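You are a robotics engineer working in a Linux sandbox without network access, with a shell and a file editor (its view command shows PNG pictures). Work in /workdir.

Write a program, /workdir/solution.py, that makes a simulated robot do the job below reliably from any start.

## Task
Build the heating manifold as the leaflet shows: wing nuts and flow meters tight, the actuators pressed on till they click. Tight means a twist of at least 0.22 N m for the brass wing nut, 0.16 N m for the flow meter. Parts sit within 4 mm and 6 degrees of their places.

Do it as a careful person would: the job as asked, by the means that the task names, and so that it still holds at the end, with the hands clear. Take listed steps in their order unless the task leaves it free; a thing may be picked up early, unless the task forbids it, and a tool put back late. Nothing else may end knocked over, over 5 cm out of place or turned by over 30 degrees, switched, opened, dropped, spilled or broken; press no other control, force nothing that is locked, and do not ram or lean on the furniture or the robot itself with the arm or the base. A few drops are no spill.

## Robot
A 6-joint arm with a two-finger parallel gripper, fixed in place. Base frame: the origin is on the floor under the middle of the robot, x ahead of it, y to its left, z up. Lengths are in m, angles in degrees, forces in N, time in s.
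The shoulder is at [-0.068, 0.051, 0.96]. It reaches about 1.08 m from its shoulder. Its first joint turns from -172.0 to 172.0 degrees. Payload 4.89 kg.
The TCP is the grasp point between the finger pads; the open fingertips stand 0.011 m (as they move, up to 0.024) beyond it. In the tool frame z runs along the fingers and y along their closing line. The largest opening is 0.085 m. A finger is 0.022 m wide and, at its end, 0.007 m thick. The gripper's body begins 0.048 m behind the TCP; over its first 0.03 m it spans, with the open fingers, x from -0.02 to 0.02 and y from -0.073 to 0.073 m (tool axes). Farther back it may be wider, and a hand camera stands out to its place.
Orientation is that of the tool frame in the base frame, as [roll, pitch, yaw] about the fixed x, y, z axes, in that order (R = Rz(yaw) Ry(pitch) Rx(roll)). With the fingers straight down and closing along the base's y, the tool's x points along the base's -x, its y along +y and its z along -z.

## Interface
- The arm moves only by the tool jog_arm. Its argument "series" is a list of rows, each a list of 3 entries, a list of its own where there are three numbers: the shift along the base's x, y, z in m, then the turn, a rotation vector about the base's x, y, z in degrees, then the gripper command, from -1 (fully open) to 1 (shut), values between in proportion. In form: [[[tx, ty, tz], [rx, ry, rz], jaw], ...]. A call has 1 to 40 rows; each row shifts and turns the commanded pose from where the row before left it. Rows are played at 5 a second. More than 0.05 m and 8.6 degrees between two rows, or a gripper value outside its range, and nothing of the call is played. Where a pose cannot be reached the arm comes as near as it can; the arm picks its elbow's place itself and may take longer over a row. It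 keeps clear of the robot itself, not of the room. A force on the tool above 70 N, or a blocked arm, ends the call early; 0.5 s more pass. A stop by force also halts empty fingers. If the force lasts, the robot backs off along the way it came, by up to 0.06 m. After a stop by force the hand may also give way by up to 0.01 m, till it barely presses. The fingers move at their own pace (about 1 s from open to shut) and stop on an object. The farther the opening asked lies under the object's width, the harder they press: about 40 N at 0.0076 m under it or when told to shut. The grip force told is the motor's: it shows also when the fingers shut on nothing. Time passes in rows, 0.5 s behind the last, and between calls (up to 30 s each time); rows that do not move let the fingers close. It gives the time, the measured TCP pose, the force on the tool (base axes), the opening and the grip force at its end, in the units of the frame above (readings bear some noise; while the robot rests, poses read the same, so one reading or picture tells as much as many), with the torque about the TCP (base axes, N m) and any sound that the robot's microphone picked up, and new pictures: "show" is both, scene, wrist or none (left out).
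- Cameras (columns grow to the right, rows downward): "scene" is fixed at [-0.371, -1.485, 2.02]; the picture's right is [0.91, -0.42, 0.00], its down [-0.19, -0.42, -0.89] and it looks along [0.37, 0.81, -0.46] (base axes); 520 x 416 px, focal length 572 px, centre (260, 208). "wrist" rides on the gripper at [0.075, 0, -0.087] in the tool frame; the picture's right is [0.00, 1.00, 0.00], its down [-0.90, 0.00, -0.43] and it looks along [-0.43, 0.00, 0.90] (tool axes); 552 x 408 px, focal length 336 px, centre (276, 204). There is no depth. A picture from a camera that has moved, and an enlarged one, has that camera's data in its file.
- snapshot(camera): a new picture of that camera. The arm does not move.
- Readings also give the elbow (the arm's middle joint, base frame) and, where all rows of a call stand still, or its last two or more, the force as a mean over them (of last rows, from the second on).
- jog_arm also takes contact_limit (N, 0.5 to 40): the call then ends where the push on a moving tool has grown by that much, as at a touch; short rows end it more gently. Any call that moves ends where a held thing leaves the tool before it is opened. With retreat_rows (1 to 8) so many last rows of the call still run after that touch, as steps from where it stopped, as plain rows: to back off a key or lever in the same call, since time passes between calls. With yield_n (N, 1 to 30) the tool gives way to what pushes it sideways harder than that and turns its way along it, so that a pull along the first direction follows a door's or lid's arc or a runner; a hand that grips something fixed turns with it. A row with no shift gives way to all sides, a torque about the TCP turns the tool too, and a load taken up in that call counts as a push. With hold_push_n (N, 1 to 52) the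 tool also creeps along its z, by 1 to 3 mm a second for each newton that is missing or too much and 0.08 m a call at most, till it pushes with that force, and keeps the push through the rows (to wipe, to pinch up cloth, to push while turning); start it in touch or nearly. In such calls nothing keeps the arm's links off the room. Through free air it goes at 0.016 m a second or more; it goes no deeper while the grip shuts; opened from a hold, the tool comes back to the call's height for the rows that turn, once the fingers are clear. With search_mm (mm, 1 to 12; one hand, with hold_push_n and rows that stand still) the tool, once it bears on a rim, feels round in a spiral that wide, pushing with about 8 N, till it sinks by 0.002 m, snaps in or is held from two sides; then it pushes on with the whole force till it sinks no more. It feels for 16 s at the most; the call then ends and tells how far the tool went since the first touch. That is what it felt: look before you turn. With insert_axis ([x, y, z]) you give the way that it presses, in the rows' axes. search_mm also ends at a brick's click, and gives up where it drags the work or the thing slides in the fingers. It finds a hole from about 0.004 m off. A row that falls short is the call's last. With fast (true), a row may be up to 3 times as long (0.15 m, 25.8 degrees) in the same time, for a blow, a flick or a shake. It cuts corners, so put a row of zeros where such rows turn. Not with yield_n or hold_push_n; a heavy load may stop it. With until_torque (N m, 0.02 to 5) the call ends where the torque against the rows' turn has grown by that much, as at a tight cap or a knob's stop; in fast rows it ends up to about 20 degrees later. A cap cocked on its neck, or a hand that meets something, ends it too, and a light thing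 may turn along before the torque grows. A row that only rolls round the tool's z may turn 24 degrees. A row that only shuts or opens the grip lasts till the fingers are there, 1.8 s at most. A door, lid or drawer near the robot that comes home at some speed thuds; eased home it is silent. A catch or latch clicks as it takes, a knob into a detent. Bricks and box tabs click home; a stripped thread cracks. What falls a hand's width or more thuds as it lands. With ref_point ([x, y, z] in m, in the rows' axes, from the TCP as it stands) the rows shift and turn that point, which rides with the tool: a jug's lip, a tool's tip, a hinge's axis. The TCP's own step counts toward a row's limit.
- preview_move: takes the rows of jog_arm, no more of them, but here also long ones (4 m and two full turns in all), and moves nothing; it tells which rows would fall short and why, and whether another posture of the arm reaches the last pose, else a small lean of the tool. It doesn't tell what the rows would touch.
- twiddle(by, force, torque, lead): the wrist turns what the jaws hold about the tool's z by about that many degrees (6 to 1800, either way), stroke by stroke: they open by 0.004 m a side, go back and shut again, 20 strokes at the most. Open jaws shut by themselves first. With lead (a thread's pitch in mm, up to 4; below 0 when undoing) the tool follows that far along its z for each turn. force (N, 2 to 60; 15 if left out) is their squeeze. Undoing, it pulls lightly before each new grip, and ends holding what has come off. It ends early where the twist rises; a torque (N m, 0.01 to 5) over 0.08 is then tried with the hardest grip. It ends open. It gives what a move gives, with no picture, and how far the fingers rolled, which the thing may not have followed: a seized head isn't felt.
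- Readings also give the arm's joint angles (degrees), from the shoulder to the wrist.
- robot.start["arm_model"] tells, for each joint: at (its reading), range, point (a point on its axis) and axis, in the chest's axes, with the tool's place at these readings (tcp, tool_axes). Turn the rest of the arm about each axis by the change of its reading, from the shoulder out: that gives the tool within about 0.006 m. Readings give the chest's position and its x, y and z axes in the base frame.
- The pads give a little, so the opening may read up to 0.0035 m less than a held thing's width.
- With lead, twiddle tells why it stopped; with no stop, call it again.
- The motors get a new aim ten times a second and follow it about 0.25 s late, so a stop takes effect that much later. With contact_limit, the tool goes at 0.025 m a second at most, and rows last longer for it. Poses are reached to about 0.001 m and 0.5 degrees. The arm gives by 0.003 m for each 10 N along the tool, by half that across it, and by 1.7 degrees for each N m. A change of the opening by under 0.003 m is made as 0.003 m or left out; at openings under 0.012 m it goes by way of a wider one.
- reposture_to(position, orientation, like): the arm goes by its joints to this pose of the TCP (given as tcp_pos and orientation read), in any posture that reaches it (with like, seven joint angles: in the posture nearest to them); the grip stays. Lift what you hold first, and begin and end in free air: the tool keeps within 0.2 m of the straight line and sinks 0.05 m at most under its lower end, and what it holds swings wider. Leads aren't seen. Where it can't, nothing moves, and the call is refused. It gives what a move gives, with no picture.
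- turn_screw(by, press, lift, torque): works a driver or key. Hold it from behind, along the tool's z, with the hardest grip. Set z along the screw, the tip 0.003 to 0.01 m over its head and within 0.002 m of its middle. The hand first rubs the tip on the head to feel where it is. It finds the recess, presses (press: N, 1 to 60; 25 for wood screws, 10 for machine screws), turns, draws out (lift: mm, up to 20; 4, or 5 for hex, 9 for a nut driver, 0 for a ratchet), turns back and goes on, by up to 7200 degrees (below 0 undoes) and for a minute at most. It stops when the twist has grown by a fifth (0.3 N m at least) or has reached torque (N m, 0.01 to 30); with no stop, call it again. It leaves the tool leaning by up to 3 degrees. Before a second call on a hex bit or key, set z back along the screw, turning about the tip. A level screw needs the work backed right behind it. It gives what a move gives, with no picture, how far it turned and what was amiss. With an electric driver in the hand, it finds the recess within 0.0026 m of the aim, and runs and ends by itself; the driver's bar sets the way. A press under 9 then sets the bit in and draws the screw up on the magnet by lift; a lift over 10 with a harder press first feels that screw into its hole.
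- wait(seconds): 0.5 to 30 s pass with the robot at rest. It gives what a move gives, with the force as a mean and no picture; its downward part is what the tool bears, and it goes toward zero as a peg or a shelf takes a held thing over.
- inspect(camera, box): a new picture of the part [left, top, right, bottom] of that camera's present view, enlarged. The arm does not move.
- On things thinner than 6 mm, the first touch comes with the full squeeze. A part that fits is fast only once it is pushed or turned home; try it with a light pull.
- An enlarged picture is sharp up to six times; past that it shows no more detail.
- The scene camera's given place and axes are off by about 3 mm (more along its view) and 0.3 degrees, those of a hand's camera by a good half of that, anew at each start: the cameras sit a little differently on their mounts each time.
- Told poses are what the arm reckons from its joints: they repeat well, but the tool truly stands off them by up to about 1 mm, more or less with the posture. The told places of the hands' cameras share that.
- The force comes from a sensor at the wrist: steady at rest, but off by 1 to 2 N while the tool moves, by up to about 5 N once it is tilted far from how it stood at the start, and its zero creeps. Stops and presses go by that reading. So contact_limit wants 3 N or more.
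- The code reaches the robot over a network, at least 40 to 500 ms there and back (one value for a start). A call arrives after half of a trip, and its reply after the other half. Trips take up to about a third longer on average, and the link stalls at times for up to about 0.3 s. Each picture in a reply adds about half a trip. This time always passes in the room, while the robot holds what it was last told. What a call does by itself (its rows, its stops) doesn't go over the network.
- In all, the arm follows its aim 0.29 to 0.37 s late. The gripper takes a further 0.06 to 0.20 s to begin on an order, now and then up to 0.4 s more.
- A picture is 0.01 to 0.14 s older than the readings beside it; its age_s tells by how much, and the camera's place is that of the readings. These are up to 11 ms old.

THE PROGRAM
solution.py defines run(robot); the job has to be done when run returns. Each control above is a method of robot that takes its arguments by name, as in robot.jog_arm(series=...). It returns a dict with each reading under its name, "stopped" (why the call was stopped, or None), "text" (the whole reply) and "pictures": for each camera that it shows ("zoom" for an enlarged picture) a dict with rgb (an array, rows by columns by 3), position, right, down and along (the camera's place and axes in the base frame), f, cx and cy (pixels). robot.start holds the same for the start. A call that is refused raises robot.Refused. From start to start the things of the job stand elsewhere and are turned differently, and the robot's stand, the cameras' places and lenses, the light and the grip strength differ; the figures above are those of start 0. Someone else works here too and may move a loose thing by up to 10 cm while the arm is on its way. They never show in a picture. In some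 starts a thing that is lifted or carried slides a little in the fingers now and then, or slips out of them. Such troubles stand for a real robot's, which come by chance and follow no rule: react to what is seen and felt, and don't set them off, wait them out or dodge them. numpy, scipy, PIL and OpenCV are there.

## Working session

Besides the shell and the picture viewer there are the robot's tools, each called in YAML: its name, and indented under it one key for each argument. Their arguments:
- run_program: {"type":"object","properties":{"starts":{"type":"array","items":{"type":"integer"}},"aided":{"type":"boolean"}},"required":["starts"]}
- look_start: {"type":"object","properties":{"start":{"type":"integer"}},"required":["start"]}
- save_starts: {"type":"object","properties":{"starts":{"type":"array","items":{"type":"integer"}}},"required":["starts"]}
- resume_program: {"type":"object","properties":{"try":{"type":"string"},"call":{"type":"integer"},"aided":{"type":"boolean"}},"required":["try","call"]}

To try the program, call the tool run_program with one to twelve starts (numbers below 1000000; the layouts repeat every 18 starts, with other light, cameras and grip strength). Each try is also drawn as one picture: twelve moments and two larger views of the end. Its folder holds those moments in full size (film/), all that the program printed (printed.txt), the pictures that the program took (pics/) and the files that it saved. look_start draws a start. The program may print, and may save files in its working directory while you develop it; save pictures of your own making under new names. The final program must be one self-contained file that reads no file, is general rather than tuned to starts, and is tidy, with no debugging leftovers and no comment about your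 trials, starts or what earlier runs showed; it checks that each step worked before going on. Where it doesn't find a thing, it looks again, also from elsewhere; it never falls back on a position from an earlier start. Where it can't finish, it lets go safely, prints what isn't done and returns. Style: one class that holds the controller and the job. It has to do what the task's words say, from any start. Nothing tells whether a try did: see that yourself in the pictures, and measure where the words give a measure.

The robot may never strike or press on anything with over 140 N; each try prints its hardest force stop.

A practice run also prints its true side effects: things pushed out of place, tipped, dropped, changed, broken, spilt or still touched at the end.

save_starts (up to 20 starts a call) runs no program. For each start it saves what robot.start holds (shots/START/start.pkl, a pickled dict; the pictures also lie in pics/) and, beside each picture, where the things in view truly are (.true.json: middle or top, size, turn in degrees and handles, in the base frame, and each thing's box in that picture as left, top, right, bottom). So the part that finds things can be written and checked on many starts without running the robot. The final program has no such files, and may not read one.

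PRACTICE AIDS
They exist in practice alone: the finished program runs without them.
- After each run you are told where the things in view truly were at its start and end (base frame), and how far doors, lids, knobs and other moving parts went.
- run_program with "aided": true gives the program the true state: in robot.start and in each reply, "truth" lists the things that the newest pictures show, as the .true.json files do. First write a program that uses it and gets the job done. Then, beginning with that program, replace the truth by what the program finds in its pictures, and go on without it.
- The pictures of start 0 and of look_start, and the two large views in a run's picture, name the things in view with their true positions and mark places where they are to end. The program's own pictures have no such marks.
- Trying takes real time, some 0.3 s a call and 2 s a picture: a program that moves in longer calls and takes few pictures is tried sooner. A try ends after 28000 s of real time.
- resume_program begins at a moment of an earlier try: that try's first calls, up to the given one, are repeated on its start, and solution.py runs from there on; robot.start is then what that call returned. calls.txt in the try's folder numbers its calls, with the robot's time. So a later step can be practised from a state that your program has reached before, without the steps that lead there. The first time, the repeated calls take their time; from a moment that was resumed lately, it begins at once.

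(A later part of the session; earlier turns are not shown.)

```bash
cd /workdir && cat src/c_vision.py src/d_search.py
```

```text
# --------------------------------------------------------------------- vision

WOOD_HUE = np.array([1.23, 1, 0.77])


def colour_maps(rgb, bench_colour):
    """How much each pixel looks like each material, judged against the bench top's colour."""
    image = cv2.GaussianBlur(rgb.astype(np.float32), (0, 0), 0.8)
    logs = np.log(image / (bench_colour / bench_colour[1]).astype(np.float32) + 6)
    redness, blueness = logs[..., 0] - logs[..., 1], logs[..., 2] - logs[..., 1]
    light = logs[..., 1] - np.float32(np.log(bench_colour[1] + 6))
    red, blue = ramp(redness, 0.25, 0.85), ramp(blueness - redness, 0.55, 1.15)
    glint = ramp(light, 0.35, 0.7) * ramp(-blueness, -0.12, 0.02)
    brass = np.minimum(ramp(-blueness, 0.15, 0.65) + glint, 1) * (1 - red)
    neutral = ramp(blueness - redness, 0.08, 0.32) * (1 - blue) * (1 - glint)
    shade = ramp(-light, 0.2, 0.55) * (1 - brass) * (1 - red) * (1 - blue)
    pink = ramp(redness + np.minimum(blueness, 0) + 0.25 * ramp(light, 0.1, 0.6), 0.08, 0.4)
    wood = ramp(-blueness, 0.05, 0.3) * (1 - red)
    return {"red": red, "blue": blue, "pink": pink, "brass": brass, "wood": wood, "light": light, "dark": -light,
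            "grey": neutral * ramp(light, 0.95, 0.65),
            "white": neutral * ramp(np.exp(light), 1.2, 2.6),
            "black": np.minimum(neutral * ramp(light, 0.55, 0.15) + shade, 1),
            "glass": np.maximum(ramp(blueness - redness, 0.0, 0.2), pink),
            "no bench": np.max([red, blue, brass, wood, neutral, shade], axis=0)}


def project(view, points):
    x, y, z = view.pose[:3, :3].T @ (np.reshape(points, (-1, 3)) - view.pose[:3, 3]).T
    scale = view.f / np.maximum(z, 1e-3)
    return np.stack([view.centre[0] + x * scale, view.centre[1] + y * scale], -1).reshape(*np.shape(points)[:-1], 2)


def rays_of(view, pixels):
    local = (np.atleast_2d(pixels) - view.centre) / view.f
    return unit(np.c_[local, np.ones(len(local))]) @ view.pose[:3, :3].T


def on_level(view, pixels, height):
    """Where the rays of the pixels meet a horizontal plane."""
    rays, eye = rays_of(view, pixels), view.pose[:3, 3]
    return eye + rays * (height - eye[2]) / np.minimum(rays[:, 2:], -0.05)


def in_picture(view, pixels, border=0):
    return np.all((pixels > border) & (pixels < view.size - border), axis=-1)


def sample(image, pixels):
    at = (pixels - 0.5).astype(np.float32)
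    return cv2.remap(image, at[..., 0], at[..., 1], cv2.INTER_LINEAR, borderMode=cv2.BORDER_REPLICATE)


def outline(view, solids, where, others=(), count=300):
    """Visible points on the colour borders of a shape, with their outward picture normals."""
    eye = view.pose[:3, 3]
    shown = [s for s in solids if s.colour in view.maps and s.colour != "glass"]
    edges = np.vstack([s.edges for s in shown])
    colours = np.concatenate([[s.colour] * len(s.edges) for s in shown])
    facing = np.einsum("eij,ej->ei", edges[:, 2:], apply(inverse(where), eye) - edges[:, 0]) > 0
    rim = facing[:, 0] != facing[:, 1]
    ends, outward = apply(where, edges[rim, :2]), edges[rim, 2:].sum(1) @ where[:3, :3].T
    pixels = np.clip(project(view, ends), -view.size, 2 * view.size)
    marks = np.r_[0, np.cumsum(np.linalg.norm(pixels[:, 1] - pixels[:, 0], axis=1) + 1e-6)]
    steps = np.arange(1.0, marks[-1], max(2.0, marks[-1] / count))
    k = np.searchsorted(marks, steps) - 1
    along = ends[k, 1] - ends[k, 0]
    points = ends[k, 0] + along * ((steps - marks[k]) / np.diff(marks)[k])[:, None]
    across = np.cross(along, points - eye)
    across *= np.sign(np.sum(across * outward[k], axis=1, keepdims=True) + 1e-15)
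    normals, pixels = unit(across @ view.pose[:3, :2]), project(view, points)
    inside = colours[rim][k]
    scene = [(solids, where), *view.hand, *others]
    depth, colour = first_hit(eye, rays_of(view, np.vstack([pixels - normals, pixels + normals])), scene)
    (depth_in, depth_out), (colour_in, outside) = np.split(depth, 2), np.split(colour, 2)
    keep = (colour_in == inside) & (outside != inside) & (outside != "hand") & in_picture(view, pixels, 3)
    keep &= np.minimum(depth_in, depth_out) > np.linalg.norm(points - eye, axis=1) - 6 * MM
    return points[keep], pixels[keep], normals[keep], inside[keep]


def find_edges(view, pixels, normals, colours, reach):
    """How far along its normal each point's material really ends, and how clearly."""
    step = max(0.5, reach / 16)
    gap = int(round(max(1.5, 2 * step) / step))
    half = int(reach / step) + 1
    offsets = np.arange(-half - gap, half + gap + 1) * step
    profile = np.zeros((len(pixels), len(offsets)))
    for colour in set(colours):
        these = colours == colour
        profile[these] = sample(view.maps[colour], pixels[these, None] + normals[these, None] * offsets[:, None])
    drop = profile[:, :-2 * gap] - profile[:, 2 * gap:]
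    offsets = offsets[gap:-gap]
    best = np.argmax(np.minimum(drop, 1) * (1 - 0.5 * (offsets / reach) ** 2), axis=1)
    strength = drop[np.arange(len(best)), best]
    peak = np.maximum(drop - 0.5 * strength[:, None], 0) + 1e-9
    peak *= np.abs(np.arange(len(offsets)) - best[:, None]) <= 2 * gap
    return peak @ offsets / peak.sum(1), ramp(strength, 0.1, 0.4)


def edge_equations(view, solids, where, others, reach):
    """The outline's misfits in pixels, their weights, and their slopes by a twist about the origin."""
    points, pixels, normals, colours = outline(view, solids, where, others)
    if not len(points):
        return np.zeros(0), np.zeros(0), np.zeros((0, 6))
    misfit, weight = find_edges(view, pixels, normals, colours, reach)
    local = apply(inverse(view.pose), points)
    push = np.c_[normals, -np.sum(normals * local[:, :2], axis=1) / local[:, 2]] * view.f / local[:, 2:]
    push = push @ view.pose[:3, :3].T
    return misfit, weight, np.c_[push, np.cross(points, push)]


def twists(where, slides, turns):
    """Columns of one-sigma twists: slides in mm along, and turns in degrees about, vectors at a pose."""
    columns = [np.r_[np.asarray(v) * MM, 0, 0, 0] for v in slides]
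    columns += [np.r_[np.cross(where[:3, 3], np.radians(w)), np.radians(w)] for w in turns]
    return np.array(columns).T


def twisted(where, twist):
    shift = twist[:3] + np.cross(twist[3:], where[:3, 3])
    return pose(where[:3, 3] + shift, Rotation.from_rotvec(twist[3:]).as_matrix() @ where[:3, :3])


def pixels_per_mm(view, where):
    return view.f * MM / np.linalg.norm(where[:3, 3] - view.pose[:3, 3])


def solve(misfit, weight, slopes, so_far, reach):
    """A robust least-squares step in units of the prior's sigmas."""
    step = np.zeros(slopes.shape[1])
    for scale in (reach, reach / 2, reach / 4):
        w = weight / (1 + ((misfit - slopes @ step) / np.maximum(scale, 0.5)) ** 2) ** 2
        w = w / np.maximum(reach / 2, 1.0) ** 2
        step = np.linalg.solve(slopes.T @ (w[:, None] * slopes) + np.eye(len(step)),
                               slopes.T @ (w * misfit) - so_far)
    return step


def fit(views, solids, where, slides, turns, others=(), reaches=(6, 4, 2, 1, 0.5), pivot=(0, 0, 0)):
    """Moves a shape onto its edges, searching so many mm at each round. Gives pose and support."""
    so_far = np.zeros(len(slides) + len(turns))
    for reach in reaches:
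        free = twists(where @ pose(pivot), slides, turns)
        spans = [max(2.5, reach * pixels_per_mm(view, where)) for view in views]
        parts = [edge_equations(view, solids, where, others, span) for view, span in zip(views, spans)]
        misfit, weight, slopes = (np.concatenate(column) for column in zip(*parts))
        if len(misfit) < 12:
            return where, 0.0
        spans = np.repeat(spans, [len(part[0]) for part in parts])
        step = solve(misfit, weight, slopes @ free, so_far, spans)
        so_far += step
        where = twisted(where, free @ step)
    left = np.abs(misfit - slopes @ free @ step)
    return where, float(np.sum(weight * (left < np.maximum(1.0, spans / 2))) / (len(left) + 25))



def silhouette(view, scene, grow=0):
    """The pixels that the (solids, pose) pairs cover."""
    mask = np.zeros(view.size[::-1], np.uint8)
    for solids, where in scene:
        for s in solids:
            points = apply(where, s.corners)
            points = points[apply(inverse(view.pose), points)[:, 2] > 5 * MM]
            if len(points) > 2:
                cv2.fillConvexPoly(mask, cv2.convexHull(project(view, points).clip(-9999, 9999).astype(np.int32)), 1)
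    return cv2.dilate(mask, np.ones((2 * grow + 1,) * 2, np.uint8)) > 0


def inner_edges(s):
    """The ends of a solid's edges, drawn in a little from its outline."""
    half = np.ptp(s.corners, axis=0) / 2
    return s.centre + (s.edges[:, :2] - s.centre) * np.maximum(0.65, 1 - 3.5 * MM / half)


@functools.lru_cache(maxsize=None)
def marks_of(name, rest):
    """Points that show a resting thing's colours and, last, points round it that show the bare bench.

    Each group also tells which of its points are in sight, by the camera's elevation and bearing.
    """
    kind, random = KINDS[name], np.random.default_rng(0)
    groups = []
    for colour in sorted({s.colour for s in kind.solids} & TELLING):
        edges = np.vstack([inner_edges(s) for s in kind.solids if s.colour == colour])
        lengths = np.linalg.norm(edges[:, 1] - edges[:, 0], axis=1)
        picked = edges[random.choice(len(edges), 48, p=lengths / lengths.sum())]
        points = apply(kind.rests[rest], picked[:, 0] + (picked[:, 1] - picked[:, 0]) * random.random((48, 1)))
        groups.append((colour, points, (colour, "")))
    ground = apply(kind.rests[rest], kind.corners)[:, :2]
    hull = ConvexHull(np.vstack([ground + toward(a)[:2] * 7 * MM for a in range(0, 360, 45)]))
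    ring = hull.points[np.r_[hull.vertices, hull.vertices[0]]]
    run = np.r_[0, np.cumsum(np.linalg.norm(np.diff(ring, axis=0), axis=1))]
    steps = np.linspace(0, run[-1], 48, endpoint=False)
    groups.append(("no bench", np.c_[np.interp(steps, run, ring[:, 0]), np.interp(steps, run, ring[:, 1]), 0 * steps], ("",)))
    eyes = [(toward(bearing) * np.cos(up) + Z * np.sin(up)) * 0.6
            for up in np.radians((35, 55, 75)) for bearing in range(0, 360, 20)]
    scene = [(kind.solids, kind.rests[rest])]
    return [(colour, points, np.reshape([np.isin(first_hit(eye, unit(points - eye), scene)[1], shows)
                                         for eye in eyes], (3, 18, -1))) for colour, points, shows in groups]


def colour_match(views, name, rest, places, level):
    """How well the pictures' colours agree with the thing at each (x, y, yaw) row of places."""
    groups = marks_of(name, rest)
    cos, sin = np.cos(places[:, 2:]), np.sin(places[:, 2:])
    x, y, z = np.vstack([points for _, points, _ in groups]).T
    world = np.stack([places[:, :1] + cos * x - sin * y, places[:, 1:2] + sin * x + cos * y, level + z + 0 * cos], -1)
    shown, visible, facing = np.zeros((3, len(groups), len(places)))
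    for view in views:
        east, north = (view.pose[:2, 3] - places[:, :2]).T
        up = np.digitize(np.degrees(np.arctan2(view.pose[2, 3] - level, np.hypot(east, north))), (45, 65))
        bearing = np.round(np.degrees(np.arctan2(north, east) - places[:, 2]) / 20).astype(int) % 18
        for k, pixels in enumerate(np.split(project(view, world), len(groups), axis=1)):
            colour, _, in_sight = groups[k]
            free = sample(view.free, pixels) * in_sight[up, bearing]
            shown[k] += (free * sample(view.maps[colour], pixels)).sum(1)
            visible[k] += free.sum(1)
            facing[k] += in_sight.mean(2)[up, bearing] / len(views)
    share, weight = shown / (visible + 12), np.minimum(facing[:-1], 0.6) + 1e-6
    return (share[:-1] * weight).sum(0) / weight.sum(0) - 0.6 * share[-1]


def rough_poses(views, name, rest, view, pixels, level):
    """Tries the thing on a patch of its key colour in many ways and narrows down on the best headings."""
    kind, random = KINDS[name], np.random.default_rng(0)
    period = np.radians(kind.symmetry if kind.rests[rest][2, 2] > 0.9 else 360)
    marks = next(points for colour, points, _ in marks_of(name, rest) if colour == kind.key)
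    marks, yaws = marks[random.integers(len(marks), size=1200)], random.uniform(0, period, 1200)
    spots = on_level(view, pixels[random.integers(len(pixels), size=1200)], level + marks[:, 2:])
    places = np.c_[(spots - Rotation.from_rotvec(yaws[:, None] * Z).apply(marks))[:, :2], yaws]
    size = np.abs(kind.corners).max()
    spread = np.array([0.06 * size + 4 * MM] * 2 + [(0.06 + 6 * MM / size) * (period > 0)])
    for rivals in (14, 10, 7, 5, 4, 3):
        scores = colour_match(views, name, rest, places, level)
        if scores.max() < (0.1 if rivals > 10 else 0.2):
            return []
        best = []
        while len(best) < rivals and scores.max() > -1:
            best.append((scores.max(), places[np.argmax(scores)]))
            apart = places - best[-1][1]
            scores[(np.cos(apart[:, 2]) > 0.94) & (np.hypot(*apart.T[:2]) < max(0.15 * size, 15 * MM))] = -1
        places = np.array([place for _, place in best])
        places = np.vstack([places, np.repeat(places, 50, axis=0) + random.normal(size=(50 * len(best), 3)) * spread])
        spread = spread * 0.65
    return [(score, pose((x, y, level), spin(Z, np.degrees(yaw))) @ kind.rests[rest])
            for score, (x, y, yaw) in best if score > 0.8 * best[0][0]]


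def middle_of(name, where):
    corners = KINDS[name].corners
    return apply(where, (corners.min(0) + corners.max(0)) / 2)


def best_views(views, spot):
    """The views that have a spot in or near their picture, those with the most central one first."""
    offsets = [np.abs((project(view, spot) - view.centre) / view.size + (0, 0.1)).max() for view in views]
    return [views[k] for k in np.argsort(offsets) if offsets[k] < 0.7]


def shows(view, name, where):
    """Whether a thing at that pose would be well within the picture, and mostly clear of the fingers."""
    pixels = project(view, apply(where, inner_points(name)))
    columns, rows = pixels[in_picture(view, pixels, 8)].astype(int).T
    return np.sum(~silhouette(view, view.hand, 3)[rows, columns]) > 0.8 * len(pixels)


def fit_resting(views, name, where, others, reaches=(6, 4, 2, 1, 0.5)):
    """Fits a thing that keeps its height and tilt, in those views that have it in sight."""
    corners = apply(where, KINDS[name].corners)
    views = [view for view in views if in_picture(view, project(view, corners)).any()]
    if not views:
        return where, 0.0
    others = [(solids, at) for solids, at in others if np.linalg.norm(at[:2, 3] - where[:2, 3]) < 0.35]
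    return fit(views, KINDS[name].solids, where, (10 * X, 10 * Y), (15 * Z,), others, reaches)


def identify(views, names, view, pixels, known, level):
    """The (score, name, pose) that best explains a patch. Unusual ways of resting are tried last."""
    best = (0,)
    for rest in range(3):
        for name in (name for name in names if rest < len(KINDS[name].rests)):
            for match, where in rough_poses(views, name, rest, view, pixels, level):
                where, support = fit_resting(views, name, where, known)
                score = np.sqrt(support * match) * (0.9 if rest else 1)
                best = max(best, (score, name, where), key=lambda option: option[0])
        if best[0] > 0.65 or best[0] < 0.1:
            break
    return best


def overlap(a, b):
    """Whether two (name, pose) pairs would take up the same room."""
    return any(np.any(np.all(apply(inverse(q) @ p, inner_points(m)) @ s.planes[:, :3].T + s.planes[:, 3] < 0, axis=1))
               for (m, p), (n, q) in ((a, b), (b, a)) for s in KINDS[n].solids)


@functools.lru_cache(maxsize=None)
def inner_points(name):
    ends = np.vstack([(inner_edges(s) + s.centre) / 2 for s in KINDS[name].solids])
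    return np.vstack([ends[:, 0], ends.mean(1), *(s.centre for s in KINDS[name].solids)])


def search(views, wanted, known, within, level=BENCH):
    """Explains patches of colour that no known thing accounts for, until the wanted names are surely found.

    within tells which places to consider. Gives (score, name, pose) triples, best first.
    """
    names, found = sorted(set(wanted)), []
    key = KINDS[names[0]].key
    for view in views:
        view.free = np.pad(~silhouette(view, [*view.hand, *known], 2)[1:-1, 1:-1], 1).astype(np.float32)
    for view in views:
        strong = cv2.medianBlur(view.maps[key] * view.free, 3) > 0.4
        tried = np.zeros_like(strong)
        while sorted(name for score, name, _ in found if score > CERTAIN) != sorted(wanted):
            tried |= silhouette(view, [(KINDS[n].solids, where) for score, n, where in found if score > SURE], 3)
            count, labels, stats, _ = cv2.connectedComponentsWithStats((strong & ~tried).astype(np.uint8))
            largest = 1 + np.argmax(stats[1:, cv2.CC_STAT_AREA]) if count > 1 else 0
            if not largest or stats[largest, cv2.CC_STAT_AREA] < (25 if key in ("brass", "red") else 90):
                break
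            patch = labels == largest
            pixels = cv2.findContours(patch.astype(np.uint8), cv2.RETR_EXTERNAL, cv2.CHAIN_APPROX_NONE)[0][0][:, 0] + 0.5
            spot = on_level(view, pixels.mean(0), level)[0]
            near = [view, *(v for v in best_views(views, spot) if v is not view)][:4]
            best = identify(near, names, view, pixels, known, level) if within(spot) else (0,)
            if best[0] > LIKELY:
                rivals = [other for other in found if overlap(best[1:], other[1:])]
                if all(other[0] < best[0] for other in rivals):
                    found = [best, *(other for other in found if not any(other is rival for rival in rivals))]
                    if best[0] > SURE and silhouette(view, [(KINDS[best[1]].solids, best[2])], 3)[patch].any():
                        continue
            tried |= patch
    return sorted(found, key=lambda option: -option[0])


CERTAIN, SURE, LIKELY = 0.65, 0.5, 0.25
TELLING = {"red", "blue", "pink", "glass", "brass", "white", "black", "wood", "grey"}
```

```bash
cd /workdir && cat src/e_arm.py src/f_grips.py
```

```text
# ------------------------------------------------------------ arm and clearance

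SHOULDER = np.array([0.06, 0, 0.96])
UPPER_ARM, FOREARM, OFFSET, WRIST, HAND = 0.425, 0.392, 0.134, 0.1, 0.242
RANGES = np.array([(-168, 168), (-90, 108), (9, 158), (-60, 268), (15, 165), (-172, 172)])
MOUNT = pose((0.075, 0, -0.087), Rotation.from_euler("xz", (-25.47, 90), degrees=True).as_matrix())
CELL, CELLS = 2 * MM, 1400


def joints_of(tool):
    """The six joint angles of a tool pose, elbow up; None where the arm can't take it."""
    x, z = tool[:3, 0], tool[:3, 2]
    wrist = tool[:3, 3] - HAND * z - SHOULDER
    if np.hypot(*wrist[:2]) < 0.25:
        return None
    pan = np.arctan2(wrist[1], wrist[0]) - np.arcsin(OFFSET / np.hypot(*wrist[:2]))
    out, side = np.array([np.cos(pan), np.sin(pan), 0]), np.array([-np.sin(pan), np.cos(pan), 0])
    link = (z @ out * Z - z[2] * out) / max(np.hypot(z @ out, z[2]), 1e-9)
    ahead, up = (wrist - WRIST * link) @ out, wrist[2] - WRIST * link[2]
    bend = (ahead ** 2 + up ** 2 - UPPER_ARM ** 2 - FOREARM ** 2) / (2 * UPPER_ARM * FOREARM)
    if abs(bend) > 1:
        return None
    elbow = np.arccos(bend)
    lift = np.arctan2(ahead, up) - np.arctan2(FOREARM * np.sin(elbow), UPPER_ARM + FOREARM * bend)
    joints = np.degrees([pan, lift, elbow, lift + elbow + np.arctan2(link[2], link @ out),
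                         np.arccos(np.clip(side @ z, -1, 1)), np.arctan2(link @ tool[:3, 1], -link @ x)])
    return joints if np.all((joints > RANGES[:, 0]) & (joints < RANGES[:, 1])) else None


def arm_at(joints):
    """The tool pose at these joint angles, and points on the underside of the forearm and wrist."""
    pan, lift, elbow, pitch, swing, roll = np.radians(joints)
    out, side = np.array([np.cos(pan), np.sin(pan), 0]), np.array([-np.sin(pan), np.cos(pan), 0])
    middle = SHOULDER + UPPER_ARM * (np.sin(lift) * out + np.cos(lift) * Z)
    end = middle + FOREARM * (np.sin(lift + elbow) * out + np.cos(lift + elbow) * Z)
    slope = pitch - lift - elbow
    link = np.cos(slope) * out + np.sin(slope) * Z
    ahead = np.sin(slope) * out - np.cos(slope) * Z
    z, across = np.cos(swing) * side + np.sin(swing) * ahead, np.sin(swing) * side - np.cos(swing) * ahead
    x, y = np.cos(roll) * -link + np.sin(roll) * across, np.sin(roll) * link + np.cos(roll) * across
    wrist = end + OFFSET * side + WRIST * link
    spine = np.array([middle * 0.4 + end * 0.6, middle * 0.2 + end * 0.8, end - 0.02 * side, end + 0.05 * side,
                      end + OFFSET * side, end + OFFSET * side - 0.03 * link, wrist - 0.05 * link, wrist, wrist - 0.03 * z])
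    return pose(wrist + HAND * z, np.c_[x, y, z]), (spine[:, None] + BOWL).reshape(-1, 3)


BOWL = 0.055 * np.array([toward(a) * np.cos(down) - Z * np.sin(down) for down in (0, 0.6, 1.2) for a in range(0, 360, 45)])


def skin(solids, spacing):
    """Points spread over the faces of the solids."""
    points = []
    for s in solids:
        for corners in s.corners[ConvexHull(s.corners).simplices]:
            n = int(np.linalg.norm(corners - np.roll(corners, 1, axis=0), axis=1).max() / spacing) + 1
            shares = np.array([(i, j, n - i - j) for i in range(n + 1) for j in range(n + 1 - i)]) / n
            points.append(shares @ corners)
    points = np.vstack([s.corners for s in solids] + points)
    corners = sum(len(s.corners) for s in solids)
    keep = np.unique(np.round(points / spacing), axis=0, return_index=True)[1]
    return points[np.union1d(keep, np.arange(corners))]


@functools.lru_cache(maxsize=None)
def hand_points(opening_mm):
    """Points on the fingers, and points on the rest of the hand."""
    solids = hand_shape(opening_mm)
    return skin(solids[:4], 4 * MM), skin(solids[4:], 9 * MM)


@functools.lru_cache(maxsize=None)
def thing_points(name):
    return skin(KINDS[name].solids, (9 if "bar" in name else 5) * MM)


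def cells_of(points):
    return np.clip(points[:, :2] / CELL + CELLS / 2, 0, CELLS - 1).astype(int)


def relief(scene):
    """Maps of the scene's height over the bench, keyed by the margin in mm that they add round things."""
    heights = np.zeros((CELLS, CELLS), np.float32)
    for solids, where in scene:
        for s in solids:
            cells = cells_of(apply(where, s.corners))
            rows, columns = np.mgrid[tuple(slice(low, high + 1) for low, high in zip(cells.min(0), cells.max(0)))]
            ground = np.stack([(rows + 0.5 - CELLS / 2) * CELL, (columns + 0.5 - CELLS / 2) * CELL], -1)
            normals = s.planes[:, :3] @ where[:3, :3].T
            room = normals @ where[:3, 3] - s.planes[:, 3] - ground @ normals[:, :2].T
            room += 0.4 * CELL * np.hypot(*normals.T[:2])
            upward = normals[:, 2] > -1e-6
            bounds = room / np.where(upward, np.maximum(normals[:, 2], 1e-6), normals[:, 2])
            top, bottom = bounds[..., upward].min(-1), bounds[..., ~upward].max(-1)
            heights[rows, columns] = np.maximum(heights[rows, columns], np.where(top >= bottom, top - BENCH, 0))
    maps = {}
    for margin in (2, 4, 8, 16):
        grown = cv2.dilate(heights, cv2.getStructuringElement(cv2.MORPH_ELLIPSE, (margin + 1,) * 2))
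        maps[margin] = np.where(grown > 0, grown + max(1, margin / 2) * MM, 0.7 * MM)
    return maps


def above(heights, points, by=0.0):
    return bool(np.all(points[:, 2] - BENCH - by > heights[tuple(cells_of(points).T)]))


def is_clear(maps, tool, opening, margin=2):
    """Whether the arm reaches a pose with the fingers so many mm, and all else a little more, from everything."""
    joints = joints_of(tool)
    if joints is None:
        return False
    fingers, body = hand_points(round(opening / MM))
    return (above(maps[margin], apply(tool, fingers)) and above(maps[max(margin, 4)], apply(tool, body), 4 * MM)
            and above(maps[16], arm_at(joints)[1]))


def between(a, b, share):
    return pose(a[:3, 3] + (b[:3, 3] - a[:3, 3]) * share, spin(turn_between(a, b), share) @ a[:3, :3])


def line(a, b, stride=0.045, turn=8.0):
    """Even steps from pose a, which is left out, to pose b."""
    count = int(max(np.linalg.norm(b[:3, 3] - a[:3, 3]) / stride, np.linalg.norm(turn_between(a, b)) / turn)) + 1
    return [between(a, b, k / count) for k in range(1, count + 1)]


def swing(a, b, stride=0.045, turn=8.0):
    """Steps from the joint angles a, which are left out, to the joint angles b."""
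    tools = [arm_at(joints)[0] for joints in np.linspace(a, b, 9)]
    count = int(8 * max(max(np.linalg.norm(q[:3, 3] - p[:3, 3]) / stride, np.linalg.norm(turn_between(p, q)) / turn)
                        for p, q in zip(tools, tools[1:]))) + 1
    return [arm_at(joints)[0] for joints in np.linspace(a, b, count + 1)[1:]]


def route(maps, start, goal, opening, load=np.zeros((0, 3))):
    """Legs, as joint angles, that take the hand and the points of its load over everything. None if there are none."""
    def free(legs, margin):
        return all(is_clear(maps, tool, opening, margin) and above(maps[margin], apply(tool, load))
                   for a, b in legs for tool in swing(a, b, 0.012, 4.0))

    def lifted(tool, height):
        rise = max(0.0, BENCH + height - apply(tool, outer)[:, 2].min())
        for inward in np.arange(0, 0.3, 0.01):
            joints = joints_of(shifted(tool, Z * rise - unit(flat(tool[:3, 3] - SHOULDER)) * inward))
            if joints is not None:
                return joints
        return joints_of(tool)

    outer = np.vstack([*hand_points(round(opening / MM)), load])
    first, last = joints_of(start), joints_of(goal)
    if first is None or last is None:
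        return None
    if np.abs(first - last).max() < 12 and free([(first, last)], 4):
        return [(first, last)]
    for margin in (8, 2):
        for height in (0.11, 0.16, 0.22, 0.3):
            stops = [first, lifted(start, height), lifted(goal, height), last]
            legs = list(zip(stops, stops[1:]))
            if free(legs[1:2], 16) and free(legs[::2], margin):
                return [(a, b) for a, b in legs if np.abs(a - b).max() > 0.01]
    return None


def looking_at(spot, bearing, elevation, distance):
    """The tool pose from which the wrist camera looks at a spot, facing that bearing."""
    along = spin(toward(bearing + 90), elevation) @ toward(bearing)
    right = toward(bearing + 90)
    return pose(spot - along * distance, np.c_[right, np.cross(along, right), along]) @ inverse(MOUNT)


# ---------------------------------------------------------------------- grips

def hold(point, across, width, depths, cost=0.0, rolls=(0,)):
    """A way to pinch a thing: where, along which of its axes (None: any across z), how wide and how deep."""
    return SimpleNamespace(point=np.array(point) * MM, across=across, width=width * MM,
                           depths=np.array(depths) * MM, cost=cost, rolls=rolls)


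BAR_HOLDS = [hold((-12, 0, 18), Y, 36, (12,))]
HOLDS = {
    "flow bar": BAR_HOLDS,
    "return bar": BAR_HOLDS,
    "clamp": [hold((0, y, 15), X, 19.4, (8, 4.5), abs(y) / 30, (0, -10, 10, -20, 20)) for y in (0, -30, 30, -56, 56)],
    "nut": [hold((0, 0, 17), X, 38.3, (11, 6.5, 5)), hold((0, 0, 11.2), Z, 22, (6, 4), 1.5)],
    "meter": [hold((0, 0, 16), None, 25.4, (9, 5.5)), hold((0, 0, 32), Z, 64, (9, 6), 1.5)],
    "ring": [hold((0, 0, 7.5), None, 28.8, (5.5, 3.5)), hold((0, 0, 7.5), Z, 15, (9,), 1.0)],
    "actuator": [hold((0, 0, 33), None, 42.9, (12, 7)), hold((0, 0, 28), Z, 56, (10, 6), 1.5)],
}
WIDE_OPEN, SLACK = 85 * MM, 11 * MM
NARROWNESS = {8: 0.0, 4: 0.3, 2: 1.2}


def closing_lines(where, how):
    """The directions, near enough to level, along which the fingers may close."""
    axis = where[:3, 2]
    if how.across is not None:
        lines = [where[:3, :3] @ how.across]
    elif abs(axis[2]) > 0.7:
        lines = [unit(np.cross(toward(a), axis)) for a in range(0, 180, 15)]
    else:
        lines = [spin(axis, roll) @ unit(np.cross(axis, Z)) for roll in (0, -10, 10, -20, 20, -30, 30)]
    return [k * line for line in lines if abs(line[2]) < 0.52 for k in SIDES]


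def grips_of(name, where):
    """Grips that keep the fingertips off the bench, cheapest first. inside: the thing's pose in the hand."""
    grips = []
    for how in HOLDS[name]:
        point = apply(where, how.point)
        for y, lean, roll in itertools.product(closing_lines(where, how), np.arange(-60, 61, 7.5), how.rolls):
            z = spin(y, lean) @ unit(y * y[2] - Z)
            square = np.c_[np.cross(y, z), y, z]
            axes = spin(unit(np.cross(y, Z)), roll) @ square
            tilt, (x_up, y_up, z_up) = angle(axes[:, 2], -Z), axes[2]
            for depth, aside in itertools.product(how.depths, (0, 3 * MM, 6 * MM) if lean else (0,)):
                lowest = point[2] + z_up * depth - abs(x_up) * (11 * MM - aside) - abs(y_up) * (how.width / 2 + 12.5 * MM)
                if tilt < MOST_LEAN and lowest > BENCH + 1 * MM:
                    offset = (np.sign(x_up) * aside, 0, depth - tip_reach(how.width))
                    cost = how.cost + (tilt / 45) ** 2 + 3 * abs(y_up) + aside / (12 * MM) + 1 - depth / how.depths[0]
                    grips.append(SimpleNamespace(
                        tool=pose(point + axes @ offset, axes), width=how.width, pinch=how.point, cost=cost,
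                        inside=inverse(pose(point + square @ offset, square)) @ where))
    return sorted(grips, key=lambda grip: grip.cost)


def backed(tool, distance):
    """The pose so far out of a grip: as near to straight up as the flat pads allow."""
    return shifted(tool, unit(Z - tool[2, 1] * tool[:3, 1]) * distance)


def narrowness(maps, tool, width):
    """The cost of the little room that the open fingers have at a pose; infinite if they have none."""
    if joints_of(tool) is None or joints_of(backed(tool, 60 * MM)) is None:
        return np.inf
    if not is_clear(maps, tool, width + SLACK) or not is_clear(maps, backed(tool, 30 * MM), width + SLACK):
        return np.inf
    return next(cost for margin, cost in NARROWNESS.items() if is_clear(maps, tool, width + SLACK, margin))


def best_move(maps, name, where, goals, most_lean, enough=0.0):
    """The cheapest grip that takes a thing and leaves it at one of the goals, which all stand alike; or None."""
    best = SimpleNamespace(cost=np.inf, grip=None, goal=None)
    for grip in grips_of(name, where) if goals else ():
        if grip.cost >= best.cost or best.cost < enough:
            break
        end = goals[0] @ inverse(grip.inside)
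        lean = angle(end[:3, 2], -Z)
        cost = grip.cost + (lean / 45) ** 2
        if lean > most_lean or cost >= best.cost:
            continue
        fingers, body = (apply(end, points)[:, 2].min() - BENCH for points in hand_points(round(grip.width / MM)))
        cost += narrowness(maps, grip.tool, grip.width) if fingers > 1 * MM and body > 8 * MM else np.inf
        for goal in goals:
            if cost >= best.cost:
                break
            total = cost + narrowness(maps, goal @ inverse(grip.inside), grip.width)
            if total < best.cost:
                best = SimpleNamespace(cost=total, grip=grip, goal=goal)
    return best if best.grip else None


def from_above(position, roll):
    """The tool pose that points straight down, with the arm's last joint at that angle."""
    reach = position - SHOULDER
    pan = heading(reach) - np.degrees(np.arcsin(OFFSET / np.hypot(*reach[:2])))
    return pose(position, spin(Z, pan + 180 - roll) @ np.diag([1, -1, -1]))


def roll_window(maps, position, opening):
    """The first and the last angle of the longest clear turn of a hand that points straight down."""
    rolls = range(-160, 161, 10)
    runs = itertools.groupby(rolls, lambda roll: is_clear(maps, from_above(position, roll), opening))
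    longest = max((list(run) for clear, run in runs if clear), key=len, default=[0])
    return longest[0], longest[-1]


def turned(where, step):
    """The pose at every so many degrees about the vertical through its origin."""
    return [pose(where[:3, 3], spin(Z, a) @ where[:3, :3]) for a in np.arange(0, 360, step)]


def free_spots(maps, area, count=8):
    """Places within an area of the bench, well in reach, that are farthest from everything."""
    step = 4
    room = cv2.distanceTransform((maps[2][::step, ::step] < 1 * MM).astype(np.uint8), cv2.DIST_L2, 5) * step * CELL
    places = (np.indices(room.shape).reshape(2, -1).T * step + 0.5 - CELLS / 2) * CELL
    inside = -(places @ area[:, :2].T + area[:, 2]).max(1)
    worth = np.minimum(np.minimum(room.ravel(), 0.11), inside + 0.05)
    worth -= 0.5 * np.maximum(np.abs(np.linalg.norm(places - SHOULDER[:2], axis=1) - 0.68) - 0.1, 0)
    worth[(inside < 0) | (room.ravel() < 0.03)] = -1
    spots = []
    while len(spots) < count and worth.max() > 0:
        spots.append(np.r_[places[np.argmax(worth)], BENCH])
        worth[np.linalg.norm(places - spots[-1][:2], axis=1) < 0.05] = -1
    return spots
```

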